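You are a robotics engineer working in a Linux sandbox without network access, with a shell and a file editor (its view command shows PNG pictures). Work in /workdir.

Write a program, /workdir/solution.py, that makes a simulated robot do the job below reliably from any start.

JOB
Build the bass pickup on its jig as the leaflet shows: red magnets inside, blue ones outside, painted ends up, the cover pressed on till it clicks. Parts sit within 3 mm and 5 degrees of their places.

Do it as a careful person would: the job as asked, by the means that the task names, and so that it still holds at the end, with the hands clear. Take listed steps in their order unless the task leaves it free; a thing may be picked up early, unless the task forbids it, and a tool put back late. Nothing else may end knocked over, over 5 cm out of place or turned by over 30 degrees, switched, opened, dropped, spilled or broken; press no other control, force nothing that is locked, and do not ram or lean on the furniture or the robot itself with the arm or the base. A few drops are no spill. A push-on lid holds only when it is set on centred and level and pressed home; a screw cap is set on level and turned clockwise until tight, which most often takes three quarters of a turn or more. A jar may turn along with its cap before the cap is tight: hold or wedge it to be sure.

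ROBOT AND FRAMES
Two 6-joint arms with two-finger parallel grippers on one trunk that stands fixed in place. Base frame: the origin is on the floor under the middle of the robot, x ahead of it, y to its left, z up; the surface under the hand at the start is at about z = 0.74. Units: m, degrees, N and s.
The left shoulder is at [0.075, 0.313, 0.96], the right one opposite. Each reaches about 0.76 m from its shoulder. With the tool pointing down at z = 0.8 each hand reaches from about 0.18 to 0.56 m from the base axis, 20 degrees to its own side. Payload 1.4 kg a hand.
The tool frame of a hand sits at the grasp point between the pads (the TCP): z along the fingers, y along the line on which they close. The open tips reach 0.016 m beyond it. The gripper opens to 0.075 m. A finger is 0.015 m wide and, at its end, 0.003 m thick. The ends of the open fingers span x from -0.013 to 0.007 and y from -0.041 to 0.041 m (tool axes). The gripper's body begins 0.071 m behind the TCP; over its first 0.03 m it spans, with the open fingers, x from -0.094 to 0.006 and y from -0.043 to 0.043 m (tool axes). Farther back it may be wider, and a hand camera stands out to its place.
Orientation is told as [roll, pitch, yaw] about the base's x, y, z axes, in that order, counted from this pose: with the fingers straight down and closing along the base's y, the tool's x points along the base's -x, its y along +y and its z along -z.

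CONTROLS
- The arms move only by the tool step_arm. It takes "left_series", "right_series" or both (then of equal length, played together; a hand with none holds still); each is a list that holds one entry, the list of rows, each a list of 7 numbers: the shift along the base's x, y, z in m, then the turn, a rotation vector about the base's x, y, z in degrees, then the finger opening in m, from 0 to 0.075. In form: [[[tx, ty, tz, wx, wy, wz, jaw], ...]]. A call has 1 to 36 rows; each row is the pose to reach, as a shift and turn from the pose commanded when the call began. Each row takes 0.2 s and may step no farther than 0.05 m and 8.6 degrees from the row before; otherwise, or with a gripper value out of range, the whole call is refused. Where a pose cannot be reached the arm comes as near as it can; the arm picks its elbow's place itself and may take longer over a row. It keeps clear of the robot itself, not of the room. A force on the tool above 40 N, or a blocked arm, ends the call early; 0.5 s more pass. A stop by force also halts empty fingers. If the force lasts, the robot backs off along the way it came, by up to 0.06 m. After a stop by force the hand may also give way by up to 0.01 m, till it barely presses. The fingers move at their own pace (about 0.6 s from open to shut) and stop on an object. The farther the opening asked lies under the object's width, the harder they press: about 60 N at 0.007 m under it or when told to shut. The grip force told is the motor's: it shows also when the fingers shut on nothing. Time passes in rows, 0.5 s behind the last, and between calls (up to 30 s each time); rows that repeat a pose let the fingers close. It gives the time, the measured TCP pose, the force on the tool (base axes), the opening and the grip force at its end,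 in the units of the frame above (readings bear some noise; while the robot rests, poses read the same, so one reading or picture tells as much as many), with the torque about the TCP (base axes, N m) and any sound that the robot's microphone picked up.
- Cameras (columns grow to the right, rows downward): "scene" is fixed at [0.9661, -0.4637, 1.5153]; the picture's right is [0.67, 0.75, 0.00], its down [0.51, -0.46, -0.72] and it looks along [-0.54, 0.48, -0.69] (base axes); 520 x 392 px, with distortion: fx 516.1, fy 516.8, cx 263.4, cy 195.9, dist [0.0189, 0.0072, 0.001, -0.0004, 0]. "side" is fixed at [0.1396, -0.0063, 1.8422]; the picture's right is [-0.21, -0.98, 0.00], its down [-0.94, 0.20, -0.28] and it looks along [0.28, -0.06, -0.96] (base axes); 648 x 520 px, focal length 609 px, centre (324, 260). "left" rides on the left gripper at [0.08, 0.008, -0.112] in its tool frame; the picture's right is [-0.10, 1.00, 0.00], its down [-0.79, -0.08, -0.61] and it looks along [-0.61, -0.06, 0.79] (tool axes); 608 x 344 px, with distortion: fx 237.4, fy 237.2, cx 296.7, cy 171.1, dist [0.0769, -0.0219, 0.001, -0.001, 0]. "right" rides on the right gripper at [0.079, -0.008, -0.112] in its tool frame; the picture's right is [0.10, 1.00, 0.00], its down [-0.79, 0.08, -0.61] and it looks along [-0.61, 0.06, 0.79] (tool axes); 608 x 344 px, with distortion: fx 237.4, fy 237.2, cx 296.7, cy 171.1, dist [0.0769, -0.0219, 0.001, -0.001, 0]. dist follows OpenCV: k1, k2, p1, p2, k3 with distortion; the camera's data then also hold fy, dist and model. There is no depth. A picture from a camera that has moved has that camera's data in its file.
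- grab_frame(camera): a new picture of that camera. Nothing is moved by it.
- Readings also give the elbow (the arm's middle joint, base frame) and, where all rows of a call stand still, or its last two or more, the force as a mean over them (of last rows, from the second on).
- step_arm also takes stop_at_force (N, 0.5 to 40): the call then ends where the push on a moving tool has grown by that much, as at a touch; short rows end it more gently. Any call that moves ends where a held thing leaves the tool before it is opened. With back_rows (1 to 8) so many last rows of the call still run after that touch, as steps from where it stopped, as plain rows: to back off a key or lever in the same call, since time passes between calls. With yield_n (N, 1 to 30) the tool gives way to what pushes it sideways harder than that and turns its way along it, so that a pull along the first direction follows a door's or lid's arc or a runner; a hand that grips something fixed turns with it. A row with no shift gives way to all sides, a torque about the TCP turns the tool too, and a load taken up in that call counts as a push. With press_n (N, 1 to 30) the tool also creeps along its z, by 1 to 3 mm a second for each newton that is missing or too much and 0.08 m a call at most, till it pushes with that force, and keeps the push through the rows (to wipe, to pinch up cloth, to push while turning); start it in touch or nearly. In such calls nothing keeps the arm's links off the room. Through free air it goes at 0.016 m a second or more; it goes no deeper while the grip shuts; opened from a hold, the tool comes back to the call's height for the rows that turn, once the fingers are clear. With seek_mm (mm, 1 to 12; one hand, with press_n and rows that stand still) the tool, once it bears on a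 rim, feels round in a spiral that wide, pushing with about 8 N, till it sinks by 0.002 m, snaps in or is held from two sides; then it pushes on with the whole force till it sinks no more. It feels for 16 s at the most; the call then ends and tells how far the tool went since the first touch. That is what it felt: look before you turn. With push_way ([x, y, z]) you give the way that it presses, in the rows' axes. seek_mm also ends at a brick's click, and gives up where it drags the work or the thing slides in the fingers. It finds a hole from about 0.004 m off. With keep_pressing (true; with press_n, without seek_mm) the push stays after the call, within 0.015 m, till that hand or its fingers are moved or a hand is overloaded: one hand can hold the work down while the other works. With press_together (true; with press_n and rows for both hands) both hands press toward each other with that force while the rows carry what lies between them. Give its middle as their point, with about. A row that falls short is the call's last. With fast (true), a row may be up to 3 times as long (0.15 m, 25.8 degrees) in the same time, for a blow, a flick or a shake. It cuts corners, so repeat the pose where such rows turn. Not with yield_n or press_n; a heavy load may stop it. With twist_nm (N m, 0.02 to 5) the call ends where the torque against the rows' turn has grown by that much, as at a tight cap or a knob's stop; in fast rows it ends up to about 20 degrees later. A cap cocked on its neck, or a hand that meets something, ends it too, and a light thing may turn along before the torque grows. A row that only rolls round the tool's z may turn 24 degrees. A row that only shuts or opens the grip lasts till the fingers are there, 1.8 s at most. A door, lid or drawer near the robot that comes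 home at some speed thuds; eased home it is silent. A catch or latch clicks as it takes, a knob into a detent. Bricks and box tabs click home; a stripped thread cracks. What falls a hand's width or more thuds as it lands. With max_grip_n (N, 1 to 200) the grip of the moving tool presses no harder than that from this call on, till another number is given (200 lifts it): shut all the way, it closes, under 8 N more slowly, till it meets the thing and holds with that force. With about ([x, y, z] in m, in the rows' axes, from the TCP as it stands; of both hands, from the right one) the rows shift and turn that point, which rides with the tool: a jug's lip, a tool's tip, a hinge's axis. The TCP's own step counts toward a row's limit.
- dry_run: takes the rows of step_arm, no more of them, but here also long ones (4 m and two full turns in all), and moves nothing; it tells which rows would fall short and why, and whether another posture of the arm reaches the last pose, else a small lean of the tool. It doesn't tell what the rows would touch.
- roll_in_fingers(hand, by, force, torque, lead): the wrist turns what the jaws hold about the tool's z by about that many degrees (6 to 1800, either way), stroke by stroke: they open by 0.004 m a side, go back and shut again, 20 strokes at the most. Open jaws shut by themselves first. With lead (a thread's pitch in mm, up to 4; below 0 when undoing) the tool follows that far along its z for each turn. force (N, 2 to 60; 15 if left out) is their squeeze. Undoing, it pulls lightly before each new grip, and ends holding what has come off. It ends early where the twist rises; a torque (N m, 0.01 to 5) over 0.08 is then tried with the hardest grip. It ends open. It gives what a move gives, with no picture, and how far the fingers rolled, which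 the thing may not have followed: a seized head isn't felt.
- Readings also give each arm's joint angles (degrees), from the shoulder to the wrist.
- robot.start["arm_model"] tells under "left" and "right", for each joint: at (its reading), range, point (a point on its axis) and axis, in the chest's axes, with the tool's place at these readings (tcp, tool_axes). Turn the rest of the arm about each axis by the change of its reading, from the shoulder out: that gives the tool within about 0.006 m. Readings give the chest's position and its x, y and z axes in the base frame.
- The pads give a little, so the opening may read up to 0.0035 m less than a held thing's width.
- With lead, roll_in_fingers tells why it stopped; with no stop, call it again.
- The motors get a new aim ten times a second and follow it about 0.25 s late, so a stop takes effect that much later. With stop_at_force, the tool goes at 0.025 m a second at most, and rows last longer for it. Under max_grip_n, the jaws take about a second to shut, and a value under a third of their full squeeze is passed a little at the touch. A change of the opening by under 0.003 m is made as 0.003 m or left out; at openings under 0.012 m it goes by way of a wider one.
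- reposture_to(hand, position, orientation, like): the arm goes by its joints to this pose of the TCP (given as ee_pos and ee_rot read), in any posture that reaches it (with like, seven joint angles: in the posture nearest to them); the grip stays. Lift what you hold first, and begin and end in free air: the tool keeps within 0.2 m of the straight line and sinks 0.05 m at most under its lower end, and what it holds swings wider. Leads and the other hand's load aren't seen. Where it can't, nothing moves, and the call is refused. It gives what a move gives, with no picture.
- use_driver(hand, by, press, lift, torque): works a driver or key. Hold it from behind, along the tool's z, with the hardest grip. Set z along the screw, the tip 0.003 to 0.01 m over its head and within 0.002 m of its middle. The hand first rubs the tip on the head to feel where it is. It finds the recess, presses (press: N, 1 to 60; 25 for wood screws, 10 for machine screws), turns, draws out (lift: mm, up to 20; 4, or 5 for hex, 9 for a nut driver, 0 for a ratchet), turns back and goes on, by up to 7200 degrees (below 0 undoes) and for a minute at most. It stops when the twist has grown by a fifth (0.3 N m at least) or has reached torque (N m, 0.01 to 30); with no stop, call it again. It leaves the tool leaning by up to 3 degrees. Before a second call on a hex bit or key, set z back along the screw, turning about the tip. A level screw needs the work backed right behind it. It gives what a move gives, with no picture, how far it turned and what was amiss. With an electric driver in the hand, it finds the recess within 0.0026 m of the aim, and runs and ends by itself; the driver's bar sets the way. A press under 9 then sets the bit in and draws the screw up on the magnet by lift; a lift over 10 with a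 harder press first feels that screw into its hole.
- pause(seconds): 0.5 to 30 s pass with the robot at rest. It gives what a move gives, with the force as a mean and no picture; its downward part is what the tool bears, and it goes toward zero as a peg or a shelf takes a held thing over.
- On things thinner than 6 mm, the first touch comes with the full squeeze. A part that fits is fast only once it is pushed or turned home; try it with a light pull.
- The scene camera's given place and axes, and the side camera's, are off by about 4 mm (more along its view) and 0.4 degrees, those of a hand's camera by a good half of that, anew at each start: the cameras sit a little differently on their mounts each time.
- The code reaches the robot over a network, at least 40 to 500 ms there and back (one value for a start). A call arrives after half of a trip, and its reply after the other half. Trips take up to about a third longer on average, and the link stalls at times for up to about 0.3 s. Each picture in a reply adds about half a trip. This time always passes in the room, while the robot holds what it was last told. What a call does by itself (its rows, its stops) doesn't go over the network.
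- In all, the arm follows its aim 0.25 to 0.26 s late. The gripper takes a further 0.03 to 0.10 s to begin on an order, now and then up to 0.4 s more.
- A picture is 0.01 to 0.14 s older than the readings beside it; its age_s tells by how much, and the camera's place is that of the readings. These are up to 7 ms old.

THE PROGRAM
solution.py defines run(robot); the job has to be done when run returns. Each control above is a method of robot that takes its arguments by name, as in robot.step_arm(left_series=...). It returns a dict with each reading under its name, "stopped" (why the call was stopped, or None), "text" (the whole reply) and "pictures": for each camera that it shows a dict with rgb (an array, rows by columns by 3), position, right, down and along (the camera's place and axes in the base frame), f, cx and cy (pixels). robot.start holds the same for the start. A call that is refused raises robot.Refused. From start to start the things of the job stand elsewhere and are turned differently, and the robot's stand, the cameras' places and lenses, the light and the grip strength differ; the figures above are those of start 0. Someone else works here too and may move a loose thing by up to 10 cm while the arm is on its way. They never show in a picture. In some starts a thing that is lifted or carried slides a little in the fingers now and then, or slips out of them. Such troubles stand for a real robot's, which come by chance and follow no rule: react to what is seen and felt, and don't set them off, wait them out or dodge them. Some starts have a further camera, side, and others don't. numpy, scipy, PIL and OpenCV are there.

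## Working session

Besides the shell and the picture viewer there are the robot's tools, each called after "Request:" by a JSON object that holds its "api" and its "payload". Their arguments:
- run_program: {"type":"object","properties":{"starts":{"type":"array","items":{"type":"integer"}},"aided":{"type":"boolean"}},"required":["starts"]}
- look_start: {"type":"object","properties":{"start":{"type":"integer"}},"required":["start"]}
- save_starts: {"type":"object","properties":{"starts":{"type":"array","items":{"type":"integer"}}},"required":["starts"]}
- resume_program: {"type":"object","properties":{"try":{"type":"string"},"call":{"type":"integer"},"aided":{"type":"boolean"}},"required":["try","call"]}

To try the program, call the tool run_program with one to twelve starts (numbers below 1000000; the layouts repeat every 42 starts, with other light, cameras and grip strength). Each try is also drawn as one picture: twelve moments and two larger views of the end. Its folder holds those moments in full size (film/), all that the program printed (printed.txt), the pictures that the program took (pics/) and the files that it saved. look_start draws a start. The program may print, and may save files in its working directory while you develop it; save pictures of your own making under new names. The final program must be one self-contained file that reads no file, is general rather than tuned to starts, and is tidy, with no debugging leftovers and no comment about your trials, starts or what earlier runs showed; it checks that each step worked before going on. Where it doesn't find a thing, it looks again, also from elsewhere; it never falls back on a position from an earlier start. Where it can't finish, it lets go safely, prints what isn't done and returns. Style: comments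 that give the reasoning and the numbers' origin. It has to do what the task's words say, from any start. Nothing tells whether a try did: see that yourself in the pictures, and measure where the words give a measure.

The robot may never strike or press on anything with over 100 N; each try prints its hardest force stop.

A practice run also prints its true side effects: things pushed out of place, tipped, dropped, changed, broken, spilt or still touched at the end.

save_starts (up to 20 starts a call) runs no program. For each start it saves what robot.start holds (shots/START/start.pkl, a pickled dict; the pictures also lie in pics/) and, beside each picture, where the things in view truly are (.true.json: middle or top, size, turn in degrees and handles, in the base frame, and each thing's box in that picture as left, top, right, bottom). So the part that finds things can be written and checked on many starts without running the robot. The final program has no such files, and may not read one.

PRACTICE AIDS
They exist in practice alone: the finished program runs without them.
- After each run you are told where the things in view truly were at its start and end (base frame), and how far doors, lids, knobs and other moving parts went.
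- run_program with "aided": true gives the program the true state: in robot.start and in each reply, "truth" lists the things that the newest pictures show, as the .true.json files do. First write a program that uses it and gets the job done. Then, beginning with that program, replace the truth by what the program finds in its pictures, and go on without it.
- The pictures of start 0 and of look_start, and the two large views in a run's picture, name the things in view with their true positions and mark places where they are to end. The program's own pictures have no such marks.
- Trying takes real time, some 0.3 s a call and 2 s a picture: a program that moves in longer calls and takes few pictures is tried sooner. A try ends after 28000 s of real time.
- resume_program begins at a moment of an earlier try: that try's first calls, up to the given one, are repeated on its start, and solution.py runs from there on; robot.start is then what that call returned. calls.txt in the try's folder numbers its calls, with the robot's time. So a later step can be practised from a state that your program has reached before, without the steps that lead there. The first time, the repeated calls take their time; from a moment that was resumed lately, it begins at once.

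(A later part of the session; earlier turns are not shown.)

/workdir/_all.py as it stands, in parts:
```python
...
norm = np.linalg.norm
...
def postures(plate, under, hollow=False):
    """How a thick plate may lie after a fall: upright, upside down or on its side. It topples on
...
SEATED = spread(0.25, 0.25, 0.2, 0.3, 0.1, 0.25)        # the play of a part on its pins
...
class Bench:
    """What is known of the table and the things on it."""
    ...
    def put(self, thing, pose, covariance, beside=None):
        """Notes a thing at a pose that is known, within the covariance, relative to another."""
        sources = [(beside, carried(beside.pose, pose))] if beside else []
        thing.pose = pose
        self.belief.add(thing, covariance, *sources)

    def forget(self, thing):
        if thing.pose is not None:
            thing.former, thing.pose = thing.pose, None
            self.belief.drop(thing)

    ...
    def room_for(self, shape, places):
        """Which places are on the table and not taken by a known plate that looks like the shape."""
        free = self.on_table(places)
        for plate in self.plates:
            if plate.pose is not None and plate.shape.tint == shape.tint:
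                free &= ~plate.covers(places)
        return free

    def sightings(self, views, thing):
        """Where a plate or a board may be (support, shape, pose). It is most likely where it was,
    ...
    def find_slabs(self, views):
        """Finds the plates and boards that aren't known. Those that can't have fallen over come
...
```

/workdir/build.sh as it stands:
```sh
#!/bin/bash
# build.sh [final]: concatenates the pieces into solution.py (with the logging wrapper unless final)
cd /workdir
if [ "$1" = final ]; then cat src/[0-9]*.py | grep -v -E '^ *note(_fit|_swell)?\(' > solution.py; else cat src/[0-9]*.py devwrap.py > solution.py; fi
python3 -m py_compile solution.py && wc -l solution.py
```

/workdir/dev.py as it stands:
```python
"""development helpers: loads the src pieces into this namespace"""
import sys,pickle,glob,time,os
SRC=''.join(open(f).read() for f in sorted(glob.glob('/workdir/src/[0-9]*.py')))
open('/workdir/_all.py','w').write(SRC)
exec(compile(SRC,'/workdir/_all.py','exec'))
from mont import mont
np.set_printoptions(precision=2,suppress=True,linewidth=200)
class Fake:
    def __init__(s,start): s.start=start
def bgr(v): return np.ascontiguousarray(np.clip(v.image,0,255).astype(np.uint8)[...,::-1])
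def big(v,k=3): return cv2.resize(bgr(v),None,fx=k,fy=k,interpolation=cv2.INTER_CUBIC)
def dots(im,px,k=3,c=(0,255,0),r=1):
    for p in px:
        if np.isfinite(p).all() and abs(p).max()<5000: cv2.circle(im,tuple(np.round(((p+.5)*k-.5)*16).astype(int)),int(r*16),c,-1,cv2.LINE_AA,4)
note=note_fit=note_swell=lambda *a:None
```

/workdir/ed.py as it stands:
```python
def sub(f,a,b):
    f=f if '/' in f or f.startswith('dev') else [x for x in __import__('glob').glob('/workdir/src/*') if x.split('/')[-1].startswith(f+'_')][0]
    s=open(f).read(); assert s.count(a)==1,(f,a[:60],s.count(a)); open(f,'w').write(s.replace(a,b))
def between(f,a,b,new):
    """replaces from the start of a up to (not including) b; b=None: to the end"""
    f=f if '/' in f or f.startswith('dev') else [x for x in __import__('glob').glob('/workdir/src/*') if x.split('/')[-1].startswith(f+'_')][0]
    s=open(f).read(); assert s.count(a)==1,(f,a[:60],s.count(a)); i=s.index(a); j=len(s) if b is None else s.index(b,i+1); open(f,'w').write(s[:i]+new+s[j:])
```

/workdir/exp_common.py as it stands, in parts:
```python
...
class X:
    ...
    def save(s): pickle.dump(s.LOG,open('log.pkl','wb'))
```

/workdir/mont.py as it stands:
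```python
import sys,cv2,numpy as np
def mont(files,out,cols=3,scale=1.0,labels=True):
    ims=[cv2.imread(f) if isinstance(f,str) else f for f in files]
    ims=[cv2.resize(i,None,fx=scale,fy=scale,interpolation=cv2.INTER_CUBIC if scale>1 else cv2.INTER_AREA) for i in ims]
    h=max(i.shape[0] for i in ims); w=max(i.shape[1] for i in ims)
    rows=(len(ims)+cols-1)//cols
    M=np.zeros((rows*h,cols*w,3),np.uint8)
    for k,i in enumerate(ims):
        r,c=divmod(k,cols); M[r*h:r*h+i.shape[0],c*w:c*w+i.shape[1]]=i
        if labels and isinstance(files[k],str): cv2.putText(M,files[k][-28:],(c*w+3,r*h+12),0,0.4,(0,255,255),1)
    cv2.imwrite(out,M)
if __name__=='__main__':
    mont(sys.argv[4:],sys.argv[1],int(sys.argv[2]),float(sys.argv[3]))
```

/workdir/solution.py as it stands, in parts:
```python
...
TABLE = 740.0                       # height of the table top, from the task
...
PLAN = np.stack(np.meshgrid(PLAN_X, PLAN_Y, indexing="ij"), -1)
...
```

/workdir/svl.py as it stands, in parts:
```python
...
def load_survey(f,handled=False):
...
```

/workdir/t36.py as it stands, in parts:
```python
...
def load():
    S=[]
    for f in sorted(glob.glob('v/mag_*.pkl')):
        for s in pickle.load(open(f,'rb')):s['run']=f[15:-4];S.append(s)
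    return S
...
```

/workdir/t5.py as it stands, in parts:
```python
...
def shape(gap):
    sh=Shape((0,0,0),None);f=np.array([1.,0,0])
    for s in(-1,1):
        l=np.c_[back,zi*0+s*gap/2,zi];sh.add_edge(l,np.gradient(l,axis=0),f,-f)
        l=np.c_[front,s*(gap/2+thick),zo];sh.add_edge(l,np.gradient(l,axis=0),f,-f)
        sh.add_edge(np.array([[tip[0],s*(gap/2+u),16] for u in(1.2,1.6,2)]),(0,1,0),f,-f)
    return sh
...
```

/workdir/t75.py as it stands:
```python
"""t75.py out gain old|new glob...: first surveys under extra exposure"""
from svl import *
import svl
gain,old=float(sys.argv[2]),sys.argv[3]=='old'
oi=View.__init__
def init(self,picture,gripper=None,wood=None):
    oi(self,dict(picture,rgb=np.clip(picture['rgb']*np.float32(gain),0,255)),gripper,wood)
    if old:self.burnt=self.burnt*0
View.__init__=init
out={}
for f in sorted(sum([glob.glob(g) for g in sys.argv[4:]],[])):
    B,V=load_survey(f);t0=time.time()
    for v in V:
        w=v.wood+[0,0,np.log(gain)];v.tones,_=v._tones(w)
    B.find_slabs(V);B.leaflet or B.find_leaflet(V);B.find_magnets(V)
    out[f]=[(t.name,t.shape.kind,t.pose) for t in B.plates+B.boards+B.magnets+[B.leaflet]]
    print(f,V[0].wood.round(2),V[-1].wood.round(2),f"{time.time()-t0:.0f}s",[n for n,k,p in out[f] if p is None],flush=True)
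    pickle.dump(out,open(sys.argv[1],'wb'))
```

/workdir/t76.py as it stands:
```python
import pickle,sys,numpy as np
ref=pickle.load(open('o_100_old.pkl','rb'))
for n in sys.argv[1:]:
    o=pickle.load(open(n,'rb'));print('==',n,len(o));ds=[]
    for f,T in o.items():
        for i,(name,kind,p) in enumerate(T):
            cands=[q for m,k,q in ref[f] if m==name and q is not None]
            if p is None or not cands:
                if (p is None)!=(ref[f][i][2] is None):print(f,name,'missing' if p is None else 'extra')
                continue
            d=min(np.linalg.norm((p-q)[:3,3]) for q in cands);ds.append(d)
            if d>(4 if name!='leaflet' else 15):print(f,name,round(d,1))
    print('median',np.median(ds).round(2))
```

View /workdir/v/m.png

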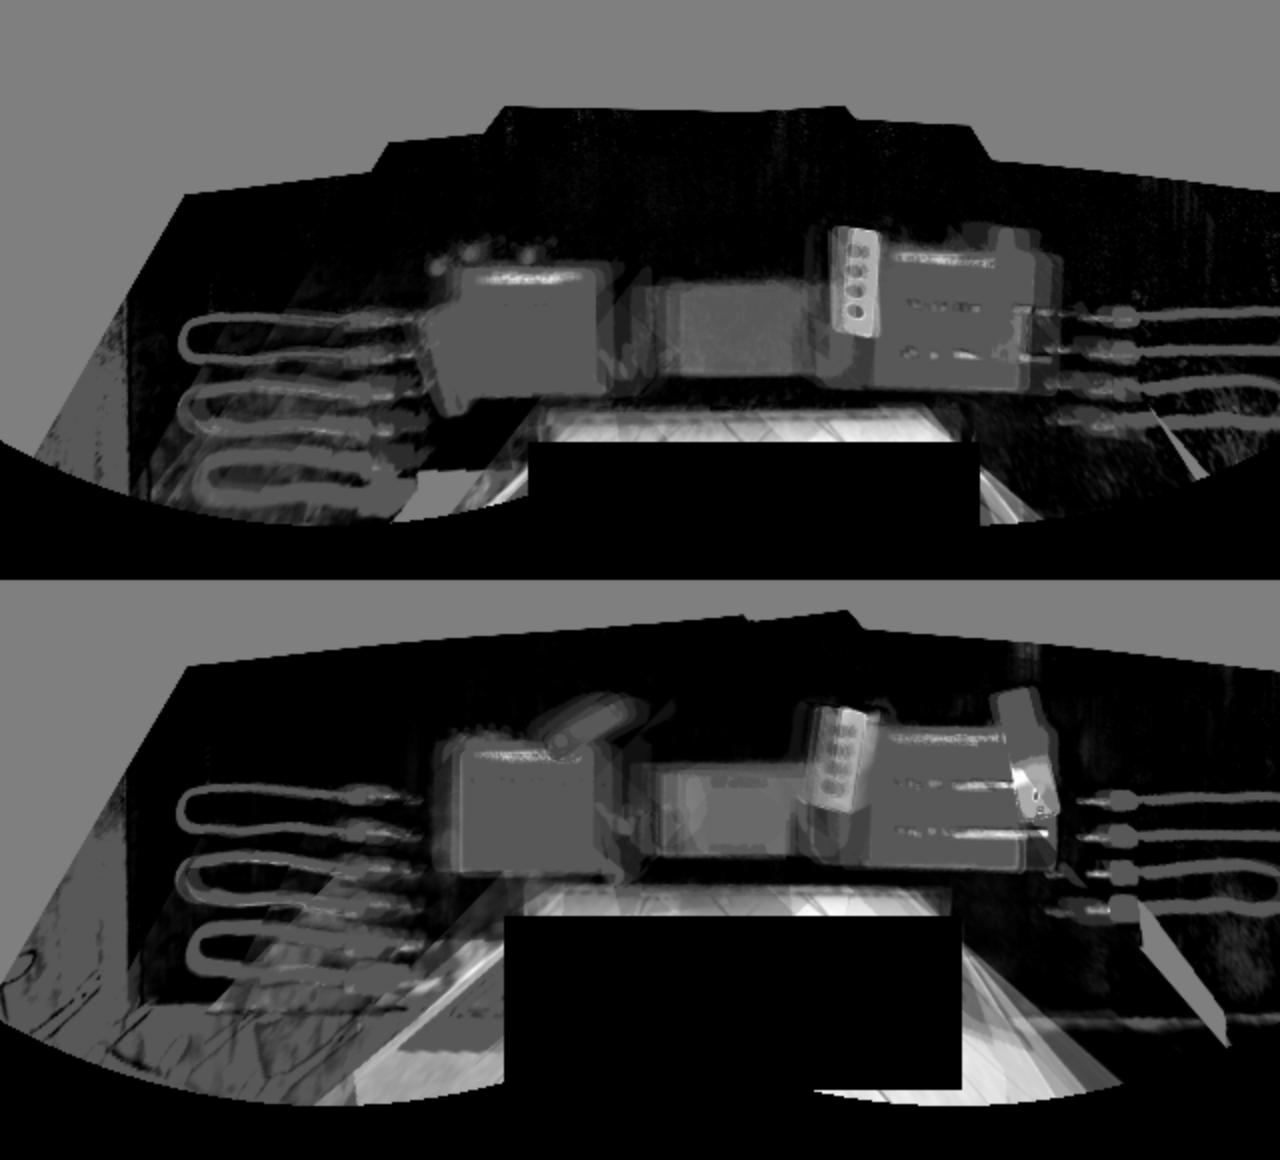

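```bash
cd /workdir && cp frozen/solution_044.py solution.py && sed "s/    if old:self.burnt=self.burnt\*0/    self.burnt=self.burnt*np.float32(sys.argv[3])/; s/,sys.argv\[3\]=='old'/,0/" t75.py > t80.py && (OMP_NUM_THREADS=1 python t80.py o_125_full.pkl 1.25 2 'runs/04[1-3]*/surveys/001*.pkl' > o_125_full.txt 2>&1 &
OMP_NUM_THREADS=1 python t80.py o_140_full.pkl 1.4 2 'runs/04[1-3]*/surveys/001*.pkl' > o_140_full.txt 2>&1 & ) ; sleep 20; while pgrep -f t80.py >/dev/null; do sleep 3; done; python t76.py o_125_full.pkl o_140_full.pkl
```

```text
== o_125_full.pkl 36
runs/041_start202/surveys/0015.pkl coil missing
runs/041_start210/surveys/0015.pkl coil missing
runs/042_start212/surveys/0015.pkl coil missing
runs/042_start220/surveys/0015.pkl coil 592.5
runs/043_start226/surveys/0015.pkl coil missing
runs/043_start228/surveys/0015.pkl coil missing
runs/043_start228/surveys/0015.pkl red magnet 43.4
runs/043_start229/surveys/0015.pkl coil missing
median 0.17
== o_140_full.pkl 36
runs/041_start200/surveys/0015.pkl coil missing
runs/041_start201/surveys/0015.pkl coil missing
runs/041_start202/surveys/0015.pkl coil missing
runs/041_start203/surveys/0015.pkl coil 517.6
runs/041_start205/surveys/0015.pkl coil missing
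runs/041_start206/surveys/0015.pkl coil missing
runs/041_start206/surveys/0015.pkl red magnet 27.1
runs/041_start207/surveys/0015.pkl red magnet missing
runs/041_start209/surveys/0015.pkl coil missing
runs/041_start210/surveys/0015.pkl coil missing
runs/041_start211/surveys/0015.pkl coil missing
runs/041_start211/surveys/0015.pkl leaflet 16.0
runs/042_start212/surveys/0015.pkl coil missing
runs/042_start216/surveys/0015.pkl coil missing
runs/042_start216/surveys/0015.pkl red magnet missing
runs/042_start217/surveys/0015.pkl red magnet 70.6
runs/042_start219/surveys/0015.pkl coil missing
runs/042_start220/surveys/0015.pkl coil missing
runs/042_start222/surveys/0015.pkl coil missing
runs/042_start222/surveys/0015.pkl red magnet missing
runs/042_start223/surveys/0015.pkl red magnet 67.0
runs/043_start225/surveys/0015.pkl coil missing
runs/043_start226/surveys/0015.pkl coil 311.2
runs/043_start226/surveys/0015.pkl red magnet missing
runs/043_start228/surveys/0015.pkl coil missing
runs/043_start228/surveys/0015.pkl red magnet 55.4
runs/043_start229/surveys/0015.pkl coil missing
runs/043_start230/surveys/0015.pkl coil missing
runs/043_start230/surveys/0015.pkl red magnet missing
runs/043_start231/surveys/0015.pkl coil missing
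runs/043_start231/surveys/0015.pkl red magnet missing
runs/043_start233/surveys/0015.pkl cover missing
runs/043_start235/surveys/0015.pkl coil missing
runs/043_start235/surveys/0015.pkl red magnet 20.6
median 0.32
```

```bash
cd /workdir && (OMP_NUM_THREADS=1 python t80.py o_140_half.pkl 1.4 1 'runs/04[1-3]*/surveys/001*.pkl' > o_140_half.txt 2>&1 &
OMP_NUM_THREADS=1 python t80.py o_140_old.pkl 1.4 0 'runs/04[1-3]*/surveys/001*.pkl' > o_140_old.txt 2>&1 & ) ; sleep 20; while pgrep -f t80.py >/dev/null; do sleep 3; done; python t76.py o_140_half.pkl o_140_old.pkl
```

```text
== o_140_half.pkl 36
runs/041_start202/surveys/0015.pkl cover missing
runs/041_start203/surveys/0015.pkl coil missing
runs/041_start203/surveys/0015.pkl cover missing
runs/041_start205/surveys/0015.pkl coil missing
runs/041_start206/surveys/0015.pkl coil missing
runs/041_start206/surveys/0015.pkl cover missing
runs/041_start209/surveys/0015.pkl coil missing
runs/041_start211/surveys/0015.pkl coil missing
runs/041_start211/surveys/0015.pkl cover missing
runs/042_start212/surveys/0015.pkl cover missing
runs/042_start214/surveys/0015.pkl cover missing
runs/042_start220/surveys/0015.pkl coil missing
runs/042_start220/surveys/0015.pkl cover missing
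runs/042_start221/surveys/0015.pkl coil 7.5
runs/042_start221/surveys/0015.pkl cover 446.7
runs/043_start224/surveys/0015.pkl cover missing
runs/043_start228/surveys/0015.pkl coil missing
runs/043_start229/surveys/0015.pkl coil missing
runs/043_start230/surveys/0015.pkl baseplate missing
runs/043_start230/surveys/0015.pkl cover missing
runs/043_start231/surveys/0015.pkl cover missing
runs/043_start232/surveys/0015.pkl cover missing
runs/043_start233/surveys/0015.pkl baseplate missing
runs/043_start233/surveys/0015.pkl cover missing
runs/043_start234/surveys/0015.pkl cover missing
runs/043_start235/surveys/0015.pkl coil missing
median 0.35
== o_140_old.pkl 36
runs/041_start200/surveys/0015.pkl baseplate missing
runs/041_start200/surveys/0015.pkl cover missing
runs/041_start201/surveys/0015.pkl coil 554.2
runs/041_start201/surveys/0015.pkl cover missing
runs/041_start202/surveys/0015.pkl coil missing
runs/041_start202/surveys/0015.pkl cover missing
runs/041_start203/surveys/0015.pkl coil missing
runs/041_start203/surveys/0015.pkl cover missing
runs/041_start204/surveys/0015.pkl cover missing
runs/041_start205/surveys/0015.pkl coil missing
runs/041_start205/surveys/0015.pkl cover missing
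runs/041_start206/surveys/0015.pkl coil missing
runs/041_start206/surveys/0015.pkl cover missing
runs/041_start207/surveys/0015.pkl coil 438.0
runs/041_start209/surveys/0015.pkl baseplate missing
runs/041_start209/surveys/0015.pkl coil 14.3
runs/041_start210/surveys/0015.pkl coil missing
runs/041_start210/surveys/0015.pkl cover missing
runs/041_start211/surveys/0015.pkl baseplate missing
runs/041_start211/surveys/0015.pkl coil missing
runs/041_start211/surveys/0015.pkl cover missing
runs/042_start212/surveys/0015.pkl cover missing
runs/042_start213/surveys/0015.pkl coil missing
runs/042_start214/surveys/0015.pkl baseplate missing
runs/042_start214/surveys/0015.pkl coil missing
runs/042_start214/surveys/0015.pkl cover missing
runs/042_start216/surveys/0015.pkl coil missing
runs/042_start217/surveys/0015.pkl coil missing
runs/042_start217/surveys/0015.pkl cover missing
runs/042_start220/surveys/0015.pkl coil 591.7
runs/042_start220/surveys/0015.pkl cover missing
runs/042_start221/surveys/0015.pkl baseplate missing
runs/042_start221/surveys/0015.pkl coil missing
runs/042_start221/surveys/0015.pkl cover missing
runs/042_start221/surveys/0015.pkl leaflet 62.0
runs/042_start222/surveys/0015.pkl coil 10.9
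runs/042_start222/surveys/0015.pkl cover missing
runs/042_start223/surveys/0015.pkl coil missing
runs/042_start223/surveys/0015.pkl cover missing
runs/043_start224/surveys/0015.pkl cover missing
runs/043_start225/surveys/0015.pkl coil missing
runs/043_start226/surveys/0015.pkl coil missing
runs/043_start226/surveys/0015.pkl cover missing
runs/043_start228/surveys/0015.pkl coil missing
runs/043_start228/surveys/0015.pkl cover missing
runs/043_start229/surveys/0015.pkl coil missing
runs/043_start229/surveys/0015.pkl cover missing
runs/043_start230/surveys/0015.pkl baseplate missing
runs/043_start230/surveys/0015.pkl coil missing
runs/043_start230/surveys/0015.pkl cover missing
runs/043_start231/surveys/0015.pkl cover missing
runs/043_start232/surveys/0015.pkl cover missing
runs/043_start233/surveys/0015.pkl baseplate missing
runs/043_start233/surveys/0015.pkl cover missing
runs/043_start234/surveys/0015.pkl coil missing
runs/043_start234/surveys/0015.pkl cover missing
runs/043_start235/surveys/0015.pkl coil missing
median 0.35
```

```bash
cd /workdir && cat > t81.py <<'E'
from svl import *
n=0
for f in sorted(glob.glob('runs/0*/surveys/*.pkl')):
    if f[5:8]>='035':
        k=len(pickle.load(open(f,'rb'))['views'])
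        if k>7:print(f,k)
E
python t81.py > later.txt; wc -l later.txt; awk '{print $2}' later.txt | sort -n | uniq -c; cut -d/ -f2 later.txt | uniq -c; grep -n -A14 "def sightings" src/4_world.py
```

```text
136 later.txt
     64 12
     44 20
     28 28
     22 035_start43
      6 035_start44
     14 035_start47
     14 035_start58
      4 038_start11
      3 038_start20
     15 038_start5
      1 039_start179
      7 040_start43
      5 040_start44
     12 040_start58
     33 040_start60
136:    def sightings(self, views, thing):
137-        """Where a plate or a board may be (support, shape, pose). It is most likely where it was,
138-        and least likely overturned. One view that shows it all and well gives 0.7 of support."""
139-        cells, found = np.dstack([PLAN, np.full(PLAN.shape[:2], TABLE)]), []
140-        height, doubt = (TABLE, GUESSED_LEVEL) if thing in self.boards else (TABLE + 11, GUESSED_LEANING)
141-        guesses = [(1.0, shape, guess) for shape in thing.postures for guess in patches(
142-            views, shape, height if shape.tipping is None else TABLE + 4, 3, self.room_for(shape, cells))]
143-        guesses += [(1.5, thing.shape, thing.former)] * (thing.former is not None)
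144-        for favour, shape, guess in guesses:
145-            least = 0.6 if shape.tipping is None else 1.3
146-            found += [(favour * support, shape, pose) for support, pose in self.locate(views, shape, guess, doubt)
147-                      if support > least and self.room_for(shape, apply(pose, shape.corners(-8))).all()]
148-        note("slabs", thing.name, [(round(s, 2), thing.postures.index(h), p[:3, 3].round()) for s, h, p in found])
149-        return found
150-
```

```bash
cd /workdir && cat > t82.py <<'E'
"""t82.py part: later surveys with 3 guesses or with half as many as views"""
from svl import *
import dev
op=dev.patches;more=[0]
dev.patches=lambda views,shape,height,count,free=True:op(views,shape,height,max(3,len(views)//2) if more[0] else count,free)
F=[l.split()[0] for l in open('later.txt')][int(sys.argv[1])::6]
for f in F:
    r=[]
    for more[0] in (0,1):
        B,V=load_survey(f,True);t0=time.time();B.find_slabs(V);r.append(([(t.name,t.postures.index(t.shape),t.pose) for t in B.plates+B.boards],time.time()-t0))
    d=[(a[0],a[1],None if a[2] is None else a[2][:3,3].round(),b[1],None if b[2] is None else b[2][:3,3].round()) for a,b in zip(r[0][0],r[1][0]) if (a[2] is None)!=(b[2] is None) or a[2] is not None and norm((a[2]-b[2])[:3,3])>3]
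    print(f,len(V),f"{r[0][1]:.0f}s {r[1][1]:.0f}s",[a[0] for a in r[0][0] if a[2] is None],d,flush=True)
E
(OMP_NUM_THREADS=1 python t82.py 0 > o_l0.txt 2>&1 & OMP_NUM_THREADS=1 python t82.py 3 > o_l1.txt 2>&1 &); sleep 570; cat o_l0.txt o_l1.txt
```

```text
runs/035_start43/surveys/0182.pkl 12 14s 19s [] []
runs/035_start43/surveys/0391.pkl 12 14s 19s [] []
runs/035_start43/surveys/0519.pkl 12 15s 18s [] []
runs/035_start43/surveys/0647.pkl 12 15s 19s [] []
runs/035_start44/surveys/0685.pkl 28 17s 29s [] []
runs/035_start47/surveys/0399.pkl 12 16s 19s [] []
runs/035_start47/surveys/0584.pkl 12 16s 20s [] []
runs/035_start58/surveys/0373.pkl 12 15s 18s [] []
runs/035_start58/surveys/0751.pkl 12 16s 20s [] []
runs/035_start58/surveys/1149.pkl 12 16s 19s [] []
runs/038_start20/surveys/0099.pkl 12 19s 22s [] []
runs/038_start5/surveys/0515.pkl 20 19s 29s [] []
runs/038_start5/surveys/0745.pkl 12 17s 20s [] []
runs/039_start179/surveys/0257.pkl 12 17s 21s [] []
runs/035_start43/surveys/0291.pkl 12 15s 19s [] []
runs/035_start43/surveys/0455.pkl 12 14s 19s [] []
runs/035_start43/surveys/0583.pkl 12 15s 18s [] []
runs/035_start43/surveys/0711.pkl 12 15s 19s [] []
runs/035_start44/surveys/0749.pkl 28 17s 28s [] []
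runs/035_start47/surveys/0485.pkl 12 15s 20s [] []
runs/035_start47/surveys/0679.pkl 12 16s 20s [] []
runs/035_start58/surveys/0482.pkl 20 18s 27s [] []
runs/035_start58/surveys/0850.pkl 20 17s 28s [] []
runs/038_start11/surveys/0135.pkl 12 20s 24s [] []
runs/038_start5/surveys/0443.pkl 12 14s 20s [] []
runs/038_start5/surveys/0625.pkl 12 16s 19s [] []
runs/038_start5/surveys/0817.pkl 20 18s 28s [] []
```

```bash
cd /workdir && pkill -f t82.py; cat > t83.py <<'E'
"""t83.py part: false finds when the true plate is masked out"""
from svl import *
import dev
op=dev.patches;more=[0]
dev.patches=lambda views,shape,height,count,free=True:op(views,shape,height,max(3,len(views)//2) if more[0] else count,free)
L=[l.split() for l in open('later.txt')];seen={}
for f,k in L:seen.setdefault((f.split('/')[1],k=='12'),f)
for f in list(seen.values())[int(sys.argv[1])::2]:
    more[0]=0;B,V=load_survey(f,False);B.find_slabs(V);out=[]
    for t in B.plates:
        if t.pose is None:out.append((t.name,'unseen'));continue
        P=t.pose;B.forget(t);t.former=None
        B.room_for=lambda shape,places:Bench.room_for(B,shape,places)&(norm((places-P[:3,3])[...,:2],axis=-1)>75)
        for more[0] in (0,1):
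            out+=[(t.name,more[0],round(s,2),p[:3,3].round()) for s,h,p in sorted(B.sightings(V,t),key=lambda a:-a[0])[:1]]
        B.put(t,P,SEATED)
    print(f,len(V),out,flush=True)
E
(OMP_NUM_THREADS=1 python t83.py 0 > o_l0.txt 2>&1 & OMP_NUM_THREADS=1 python t83.py 1 > o_l1.txt 2>&1 &); sleep 20; for i in $(seq 180); do pgrep -f t83.py >/dev/null || break; sleep 3; done; cat o_l0.txt o_l1.txt
```

```text
runs/035_start43/surveys/0182.pkl 12 []
runs/035_start44/surveys/0649.pkl 12 [('cover', 'unseen')]
runs/035_start47/surveys/0285.pkl 12 [('coil', 0, np.float64(0.75), array([ 616., -429.,  753.])), ('coil', 1, np.float64(0.75), array([ 616., -429.,  753.]))]
runs/035_start58/surveys/0373.pkl 12 [('coil', 0, np.float64(0.77), array([648., 307., 738.])), ('coil', 1, np.float64(0.77), array([648., 307., 738.]))]
runs/038_start11/surveys/0090.pkl 12 [('coil', 'unseen'), ('top plate', 0, np.float64(2.42), array([325., -36., 750.])), ('top plate', 1, np.float64(2.42), array([325., -36., 750.]))]
runs/038_start5/surveys/0443.pkl 12 []
runs/039_start179/surveys/0257.pkl 12 []
runs/040_start43/surveys/0757.pkl 20 [('top plate', 'unseen')]
runs/040_start58/surveys/0359.pkl 12 [('coil', 0, np.float64(0.77), array([644., 304., 743.])), ('coil', 1, np.float64(0.77), array([644., 304., 743.]))]
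runs/040_start60/surveys/0432.pkl 12 []
runs/035_start43/surveys/0200.pkl 20 []
runs/035_start44/surveys/0667.pkl 20 []
runs/035_start47/surveys/0303.pkl 20 []
runs/035_start58/surveys/0391.pkl 20 []
runs/038_start20/surveys/0099.pkl 12 [('coil', 'unseen'), ('top plate', 0, np.float64(2.35), array([349., -97., 750.])), ('top plate', 1, np.float64(2.35), array([349., -97., 750.]))]
runs/038_start5/surveys/0461.pkl 20 []
runs/040_start43/surveys/0739.pkl 12 [('top plate', 'unseen')]
runs/040_start44/surveys/0473.pkl 12 []
runs/040_start58/surveys/0802.pkl 20 [('baseplate', 0, np.float64(0.9), array([ 476., -616.,  733.])), ('baseplate', 1, np.float64(0.9), array([ 476., -616.,  733.])), ('cover', 'unseen')]
runs/040_start60/surveys/0450.pkl 20 [('cover', 0, np.float64(0.66), array([ 606., -174.,  774.])), ('cover', 1, np.float64(0.66), array([ 606., -174.,  774.]))]
```

```bash
cd /workdir && python - <<'E'
from ed import *
sub('4','''        and least likely overturned. One view that shows it all and well gives 0.7 of support."""
        cells, found = np.dstack([PLAN, np.full(PLAN.shape[:2], TABLE)]), []
''','''        and least likely overturned. One view that shows it all and well gives 0.7 of support.
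        The longer the search goes on, the more of the less likely patches are tried."""
        cells, count, found = np.dstack([PLAN, np.full(PLAN.shape[:2], TABLE)]), max(3, len(views) // 2), []
''')
sub('4','''TABLE + 4, 3, self.room_for''','''TABLE + 4, count, self.room_for''')
E
./build.sh final && python t70.py; awk 'length>120' solution.py | wc -l; diff frozen/solution_044.py solution.py; cp -r src src_045
```

```text
2008 solution.py
0
384a385
>         self.burnt = np.float32(blurred.max(2) > 248)       # the top level is 255, less the grain
436c437,438
<         """How well each pixel matches a colour, from 0 to 1."""
---
>         """How well each pixel matches a colour, from 0 to 1. One that is burnt out by glare only
>         tells that its true colour is no bluer and no darker; if that suits, it matches by half."""
440c442,443
<             self._likeness[colour] = np.clip(0.5 + 0.5 * inside.min(2), 0, 1) * self.clear
---
>             possible = self.burnt * (self.tones[..., 1] > low[1]) * (self.tones[..., 3] < high[3])
>             self._likeness[colour] = np.clip(0.5 + 0.5 * inside.min(2), 0.5 * possible, 1) * self.clear
1138,1139c1141,1143
<         and least likely overturned. One view that shows it all and well gives 0.7 of support."""
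<         cells, found = np.dstack([PLAN, np.full(PLAN.shape[:2], TABLE)]), []
---
>         and least likely overturned. One view that shows it all and well gives 0.7 of support.
>         The longer the search goes on, the more of the less likely patches are tried."""
>         cells, count, found = np.dstack([PLAN, np.full(PLAN.shape[:2], TABLE)]), max(3, len(views) // 2), []
1142c1146
<             views, shape, height if shape.tipping is None else TABLE + 4, 3, self.room_for(shape, cells))]
---
>             views, shape, height if shape.tipping is None else TABLE + 4, count, self.room_for(shape, cells))]
```

Request:
{"api": "run_program", "payload": {"starts": [242,246]}}

```text
start 242: the program ran to its end; ended at 505 s after 272 calls; force stops 0; side effects: none; picture: runs/045_start242/film.png
truly, at the start (base frame, m): brass baseplate middle [0.384, 0.207, 0.756], turned -174.0 degrees; copper coil middle [0.455, -0.223, 0.759], turned -134.0 degrees; short magnet middle [0.388, -0.275, 0.752], turned 92.0 degrees; tall magnet middle [0.383, -0.354, 0.753], turned 177.0 degrees; tall magnet middle [0.386, -0.175, 0.753], turned 125.0 degrees; short magnet middle [0.44, -0.331, 0.756], turned -90.0 degrees; top plate middle [0.477, 0.162, 0.759], turned 0.0 degrees; pickup cover middle [0.47, 0.101, 0.76], turned -6.0 degrees; magnet board middle [0.47, -0.265, 0.746], turned -90.0 degrees; plate board middle [0.47, 0.165, 0.748], turned -90.0 degrees; pickup jig middle [0.47, -0.05, 0.753], turned -90.0 degrees; yellow patch plug middle [0.46, -0.436, 0.747], turned 2.0 degrees; yellow patch plug middle [0.5, -0.436, 0.747], turned 2.0 degrees; pickup leaflet middle [0.634, -0.05, 0.883], turned -90.0 degrees; red patch plug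 middle [0.46, 0.335, 0.747], turned -178.0 degrees; blue patch plug middle [0.54, -0.436, 0.747], turned 2.0 degrees
truly, at the end (base frame, m): brass baseplate middle [0.47, -0.051, 0.763], turned 90.0 degrees; copper coil middle [0.469, -0.05, 0.768], turned -90.0 degrees; short magnet middle [0.47, -0.021, 0.773], turned 35.0 degrees; tall magnet middle [0.469, -0.06, 0.774], turned 102.0 degrees; tall magnet middle [0.469, -0.041, 0.774], turned 49.0 degrees; short magnet middle [0.47, -0.08, 0.773], turned -169.0 degrees; top plate middle [0.47, -0.05, 0.777], turned -90.0 degrees; pickup cover middle [0.47, -0.051, 0.771], turned -90.0 degrees; yellow patch plug middle [0.46, -0.436, 0.747], turned 2.0 degrees; red patch plug middle [0.46, 0.335, 0.747], turned -178.0 degrees; yellow patch plug middle [0.5, -0.436, 0.747], turned 2.0 degrees; magnet board middle [0.47, -0.266, 0.746], turned -90.0 degrees; red patch lead middle [0.481, 0.459, 0.743]; red patch plug middle [0.5, 0.335, 0.747], turned -178.0 degrees; blue patch plug middle [0.54, -0.436, 0.747], turned 2.0 degrees; yellow patch lead middle [0.48, -0.559, 0.743]
truly, parts that move: middle fret slides from 0 (shut) to 2 (open) mm: 0 at the start, 0 to 0 on the way, 0 at the end
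The pickup is built and its cover has clicked.

start 246: the program ran to its end; ended at 1172 s after 567 calls; force stops 1, the hardest at 44 N; side effects: none; picture: runs/045_start246/film.png
truly, at the start (base frame, m): brass baseplate middle [0.586, 0.291, 0.759], turned 114.0 degrees; copper coil middle [0.454, -0.309, 0.754], turned 172.0 degrees; short magnet middle [0.438, -0.16, 0.752], turned -65.0 degrees; tall magnet middle [0.445, -0.193, 0.753], turned 52.0 degrees; tall magnet middle [0.439, -0.111, 0.753], turned 162.0 degrees; short magnet middle [0.426, -0.248, 0.752], turned 31.0 degrees; top plate middle [0.527, 0.212, 0.759], turned 0.0 degrees; pickup cover middle [0.441, 0.306, 0.758], turned -81.0 degrees; yellow patch plug middle [0.51, -0.386, 0.747], turned 2.0 degrees; yellow patch lead middle [0.53, -0.509, 0.743]; red patch plug middle [0.51, 0.385, 0.747], turned -178.0 degrees; yellow patch plug middle [0.55, -0.386, 0.747], turned 2.0 degrees; red patch lead middle [0.531, 0.509, 0.743]; red patch plug middle [0.55, 0.385, 0.747], turned -178.0 degrees; blue patch plug middle [0.59, -0.386, 0.747], turned 2.0 degrees; magnet board middle [0.52, -0.215, 0.746], turned -90.0 degrees
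truly, at the end (base frame, m): brass baseplate middle [0.52, 0.0, 0.763], turned 90.0 degrees; copper coil middle [0.519, 0.0, 0.768], turned -90.0 degrees; short magnet middle [0.52, -0.03, 0.773], turned 69.0 degrees; tall magnet middle [0.519, 0.01, 0.774], turned 159.0 degrees; tall magnet middle [0.519, -0.01, 0.774], turned 13.0 degrees; short magnet middle [0.519, 0.029, 0.773], turned -45.0 degrees; top plate middle [0.519, -0.001, 0.777], turned -90.0 degrees; pickup cover middle [0.52, 0.0, 0.771], turned -90.0 degrees; red patch plug middle [0.51, 0.385, 0.747], turned -178.0 degrees; yellow patch plug middle [0.51, -0.386, 0.747], turned 2.0 degrees; red patch plug middle [0.55, 0.385, 0.747], turned -178.0 degrees; red patch lead middle [0.531, 0.509, 0.743]; yellow patch plug middle [0.55, -0.386, 0.747], turned 2.0 degrees; yellow patch lead middle [0.53, -0.509, 0.743]; plate board middle [0.52, 0.215, 0.748], turned -90.0 degrees; green patch plug middle [0.591, 0.386, 0.747], turned -177.0 degrees
truly, parts that move: middle fret slides from 0 (shut) to 2 (open) mm: 0 at the start, 0 to 0 on the way, 0 at the end
Setback: the blue magnet is not where it was
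Setback: the fingers do not get down to the blue magnet
Setback: the fingers do not get down to the blue magnet
Setback: the fingers do not get down to the blue magnet
Setback: the right arm stopped short: stopped in row 2 (right hand): the force on the tool passed its limit at 44 N (the readings are from after the stop); the commanded pose is now the measured one
Setback: the top plate slipped out of the fingers
The pickup is built and its cover has clicked.
```

View /workdir/runs/045_start246/film.png

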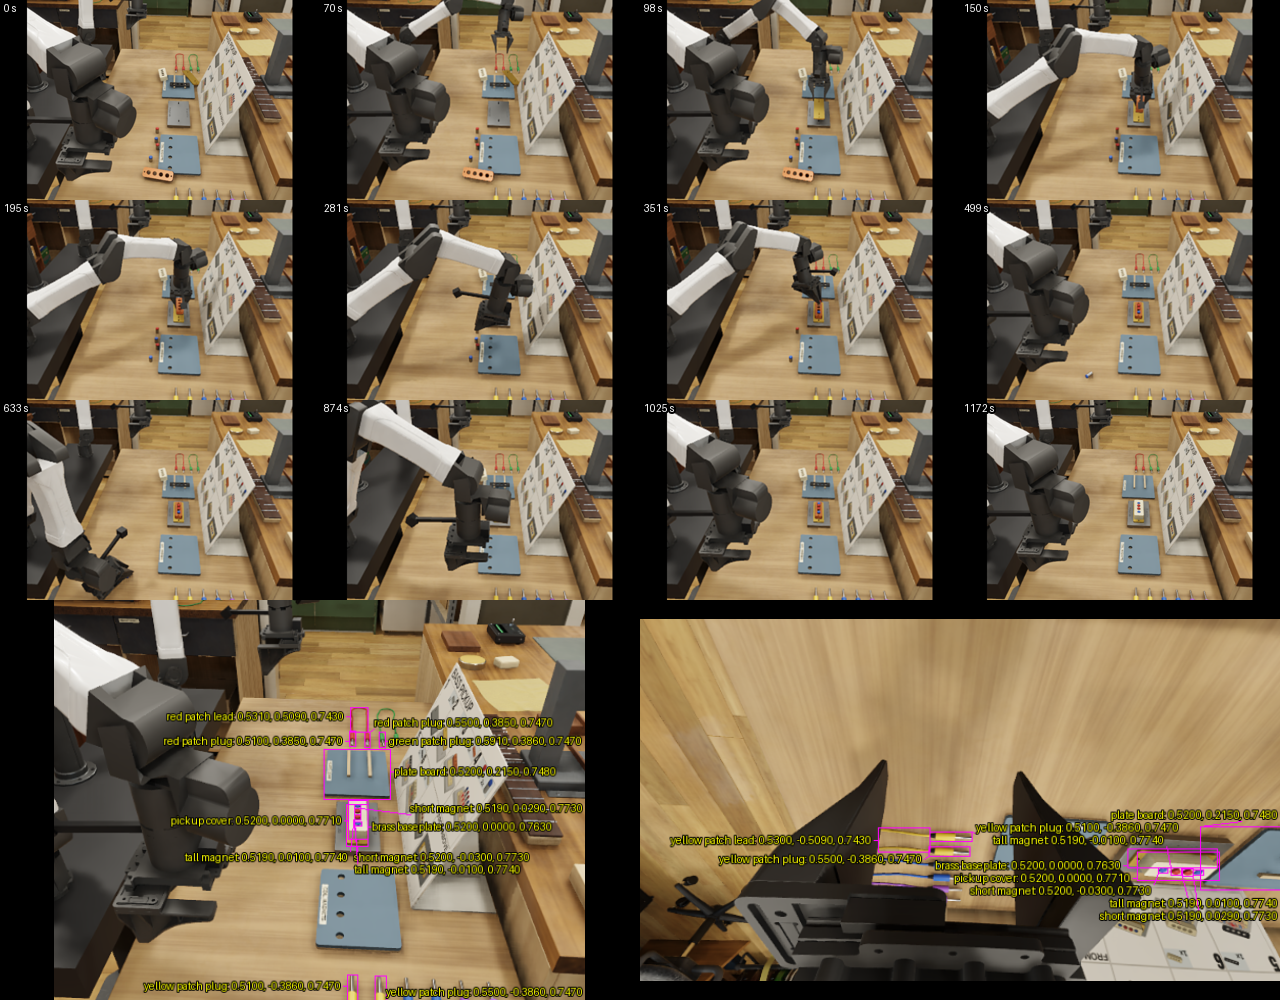

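```bash
cd /workdir && grep -n reposture runs/045_start246/calls.txt | tr '\n' ';' | cut -c1-900; echo; python - <<'E'
import glob,json
for f in sorted(glob.glob('runs/045_start246/pics/*.json'))[4:]:
    d=json.load(open(f)); n=f.split('/')[-1][:-5]
    if 130<int(n[:3])<480: print(n,[round(x*1000) for x in d['position']],end=' | ')
E
```

```text
1:1 1.0 s reposture_to;9:9 18.8 s reposture_to;17:17 65.1 s reposture_to;52:52 131.8 s reposture_to;221:221 470.1 s reposture_to;229:229 499.9 s reposture_to;272:272 568.0 s reposture_to;280:280 601.9 s reposture_to;323:323 671.5 s reposture_to;331:331 706.0 s reposture_to;364:364 751.9 s reposture_to;376:376 776.6 s reposture_to;384:384 810.3 s reposture_to;425:425 878.7 s reposture_to;466:466 970.1 s reposture_to;478:478 992.1 s reposture_to;486:486 1025.8 s reposture_to;

131_right [512, -122, 886] | 134_right [512, -123, 886] | 136_right [513, -123, 886] | 138_right [511, -124, 876] | 140_right [513, -126, 871] | 146_right [404, 4, 907] | 149_right [378, -165, 947] | 151_right [375, -166, 905] | 153_right [377, -166, 888] | 156_right [377, -165, 918] | 160_right [554, -67, 957] | 162_right [551, -62, 936] | 164_right [552, -63, 937] | 166_right [552, -63, 926] | 168_right [553, -63, 923] | 175_right [402, -27, 916] | 178_right [411, -228, 955] | 180_right [408, -229, 916] | 182_right [408, -230, 893] | 185_right [409, -229, 923] | 188_right [551, -10, 963] | 191_right [552, -8, 946] | 193_right [553, -9, 948] | 195_right [553, -9, 948] | 197_right [553, -9, 947] | 199_right [553, -9, 934] | 201_right [553, -7, 928] | 208_right [393, 9, 922] | 210_right [425, -153, 955] | 213_right [423, -156, 916] | 215_right [422, -155, 894] | 218_right [422, -155, 924] | 221_right [495, 31, 964] | 223_right [498, 30, 947] | 226_right [498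, 31, 948] | 228_right [498, 31, 948] | 230_right [497, 31, 947] | 232_right [497, 31, 935] | 234_right [497, 33, 932] | 240_right [400, -8, 918] | 242_right [420, -252, 963] | 244_right [419, -257, 923] | 249_right [321, -92, 1000] | 252_right [316, -226, 999] | 254_right [317, -338, 998] | 258_left [316, 90, 990] | 260_left [321, 225, 992] | 262_left [323, 341, 994] | 268_right [350, -312, 957] | 270_right [349, -312, 920] | 272_right [349, -311, 899] | 274_right [353, -312, 922] | 276_right [351, -311, 899] | 278_right [350, -310, 919] | 280_right [351, -316, 899] | 282_right [351, -311, 917] | 285_right [350, -317, 898] | 287_right [352, -311, 917] | 289_right [349, -319, 898] | 291_right [352, -311, 916] | 293_right [349, -320, 898] | 295_right [352, -310, 916] | 297_right [347, -320, 898] | 304_right [316, -93, 996] | 306_right [320, -223, 997] | 308_right [314, -340, 997] | 312_left [314, 84, 992] | 314_left [320, 217, 993] | 316_left [326, 331, 994] | 322_right [346, -316, 958] | 324_right [344, -315, 919] | 326_right [346, -315, 899] | 328_right [346, -313, 919] | 330_right [348, -317, 899] | 332_right [346, -312, 918] | 334_right [346, -317, 899] | 336_right [351, -316, 920] | 338_right [347, -320, 898] | 341_right [348, -314, 917] | 343_right [347, -321, 898] | 345_right [348, -313, 917] | 347_right [346, -320, 898] | 349_right [353, -316, 920] | 351_right [348, -322, 897] | 357_right [316, -96, 997] | 359_right [309, -226, 997] | 362_right [310, -346, 999] | 366_left [306, 86, 991] | 368_left [326, 223, 993] | 370_left [320, 327, 994] | 376_right [346, -316, 958] | 378_right [346, -314, 919] | 380_right [346, -314, 899] | 382_right [350, -318, 922] | 384_right [345, -317, 899] | 386_right [349, -316, 920] | 388_right [349, -319, 898] | 390_right [346, -313, 918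] | 392_right [345, -320, 898] | 394_right [348, -314, 918] | 396_right [345, -320, 898] | 398_right [350, -316, 919] | 401_right [348, -321, 898] | 403_right [347, -313, 916] | 405_right [345, -320, 897] | 413_right [305, -92, 997] | 415_right [308, -243, 999] | 417_right [300, -346, 999] | 421_left [302, 68, 995] | 424_left [318, 223, 994] | 426_left [300, 316, 996] | 430_right [255, -413, 862] | 432_right [258, -416, 822] | 434_right [255, -417, 801] | 436_right [264, -418, 823] | 438_right [259, -416, 800] | 441_right [261, -416, 820] | 443_right [260, -416, 800] | 445_right [263, -416, 820] | 447_right [260, -415, 799] | 449_right [261, -415, 819] | 451_right [261, -415, 799] | 454_right [264, -418, 831] | 457_right [356, 33, 929] | 464_right [308, -101, 999] | 466_right [294, -241, 999] | 469_right [305, -364, 1000] | 473_left [299, 70, 992] | 475_left [304, 210, 994] | 477_left [314, 313, 995] | 479_left [308, 51, 951] | 
```

```bash
cd /workdir && python - <<'E'
from PIL import Image,ImageDraw
names=['242','244','268','272','280','297','326','351','430','434','451','454']
im=Image.new('RGB',(608*3,344*4))
for i,n in enumerate(names):
    p=Image.open(f'runs/045_start246/pics/{n}_right.png').convert('RGB');ImageDraw.Draw(p).text((5,5),n,fill=(255,255,0));im.paste(p,(608*(i%3),344*(i//3)))
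im.save('v/m.png')
E
sed -n 229,260p runs/045_start246/calls.txt | tr '\n' ';'; sed -n 340,366p runs/045_start246/calls.txt | tr '\n' ';'
```

```text
229 499.9 s reposture_to;230 504.5 s step_arm;231 507.3 s step_arm;232 507.4 s grab_frame;233 509.9 s step_arm;234 510.1 s grab_frame;235 512.4 s step_arm;236 512.5 s grab_frame;237 514.8 s step_arm;238 515.0 s grab_frame;239 517.5 s step_arm;240 517.7 s grab_frame;241 520.0 s step_arm;242 520.1 s grab_frame;243 522.5 s step_arm;244 522.6 s grab_frame;245 524.9 s step_arm;246 525.1 s grab_frame;247 527.6 s step_arm;248 527.7 s grab_frame;249 530.0 s step_arm;250 530.2 s grab_frame;251 532.7 s step_arm;252 532.8 s grab_frame;253 535.1 s step_arm;254 535.2 s grab_frame;255 537.8 s step_arm;256 537.9 s grab_frame;257 540.2 s step_arm;258 540.3 s grab_frame;259 542.8 s step_arm;260 543.0 s grab_frame;340 721.5 s grab_frame;341 724.1 s step_arm;342 724.3 s grab_frame;343 726.6 s step_arm;344 726.8 s grab_frame;345 729.2 s step_arm;346 729.3 s grab_frame;347 731.7 s step_arm;348 731.8 s grab_frame;349 734.4 s step_arm;350 734.5 s grab_frame;351 736.8 s step_arm;352 737.0 s grab_frame;353 739.5 s step_arm;354 739.7 s grab_frame;355 742.0 s step_arm;356 742.1 s grab_frame;357 744.7 s step_arm;358 744.8 s grab_frame;359 747.1 s step_arm;360 747.3 s grab_frame;361 749.8 s step_arm;362 749.9 s grab_frame;363 751.1 s step_arm;364 751.9 s reposture_to;365 753.4 s step_arm;366 755.6 s step_arm;
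```

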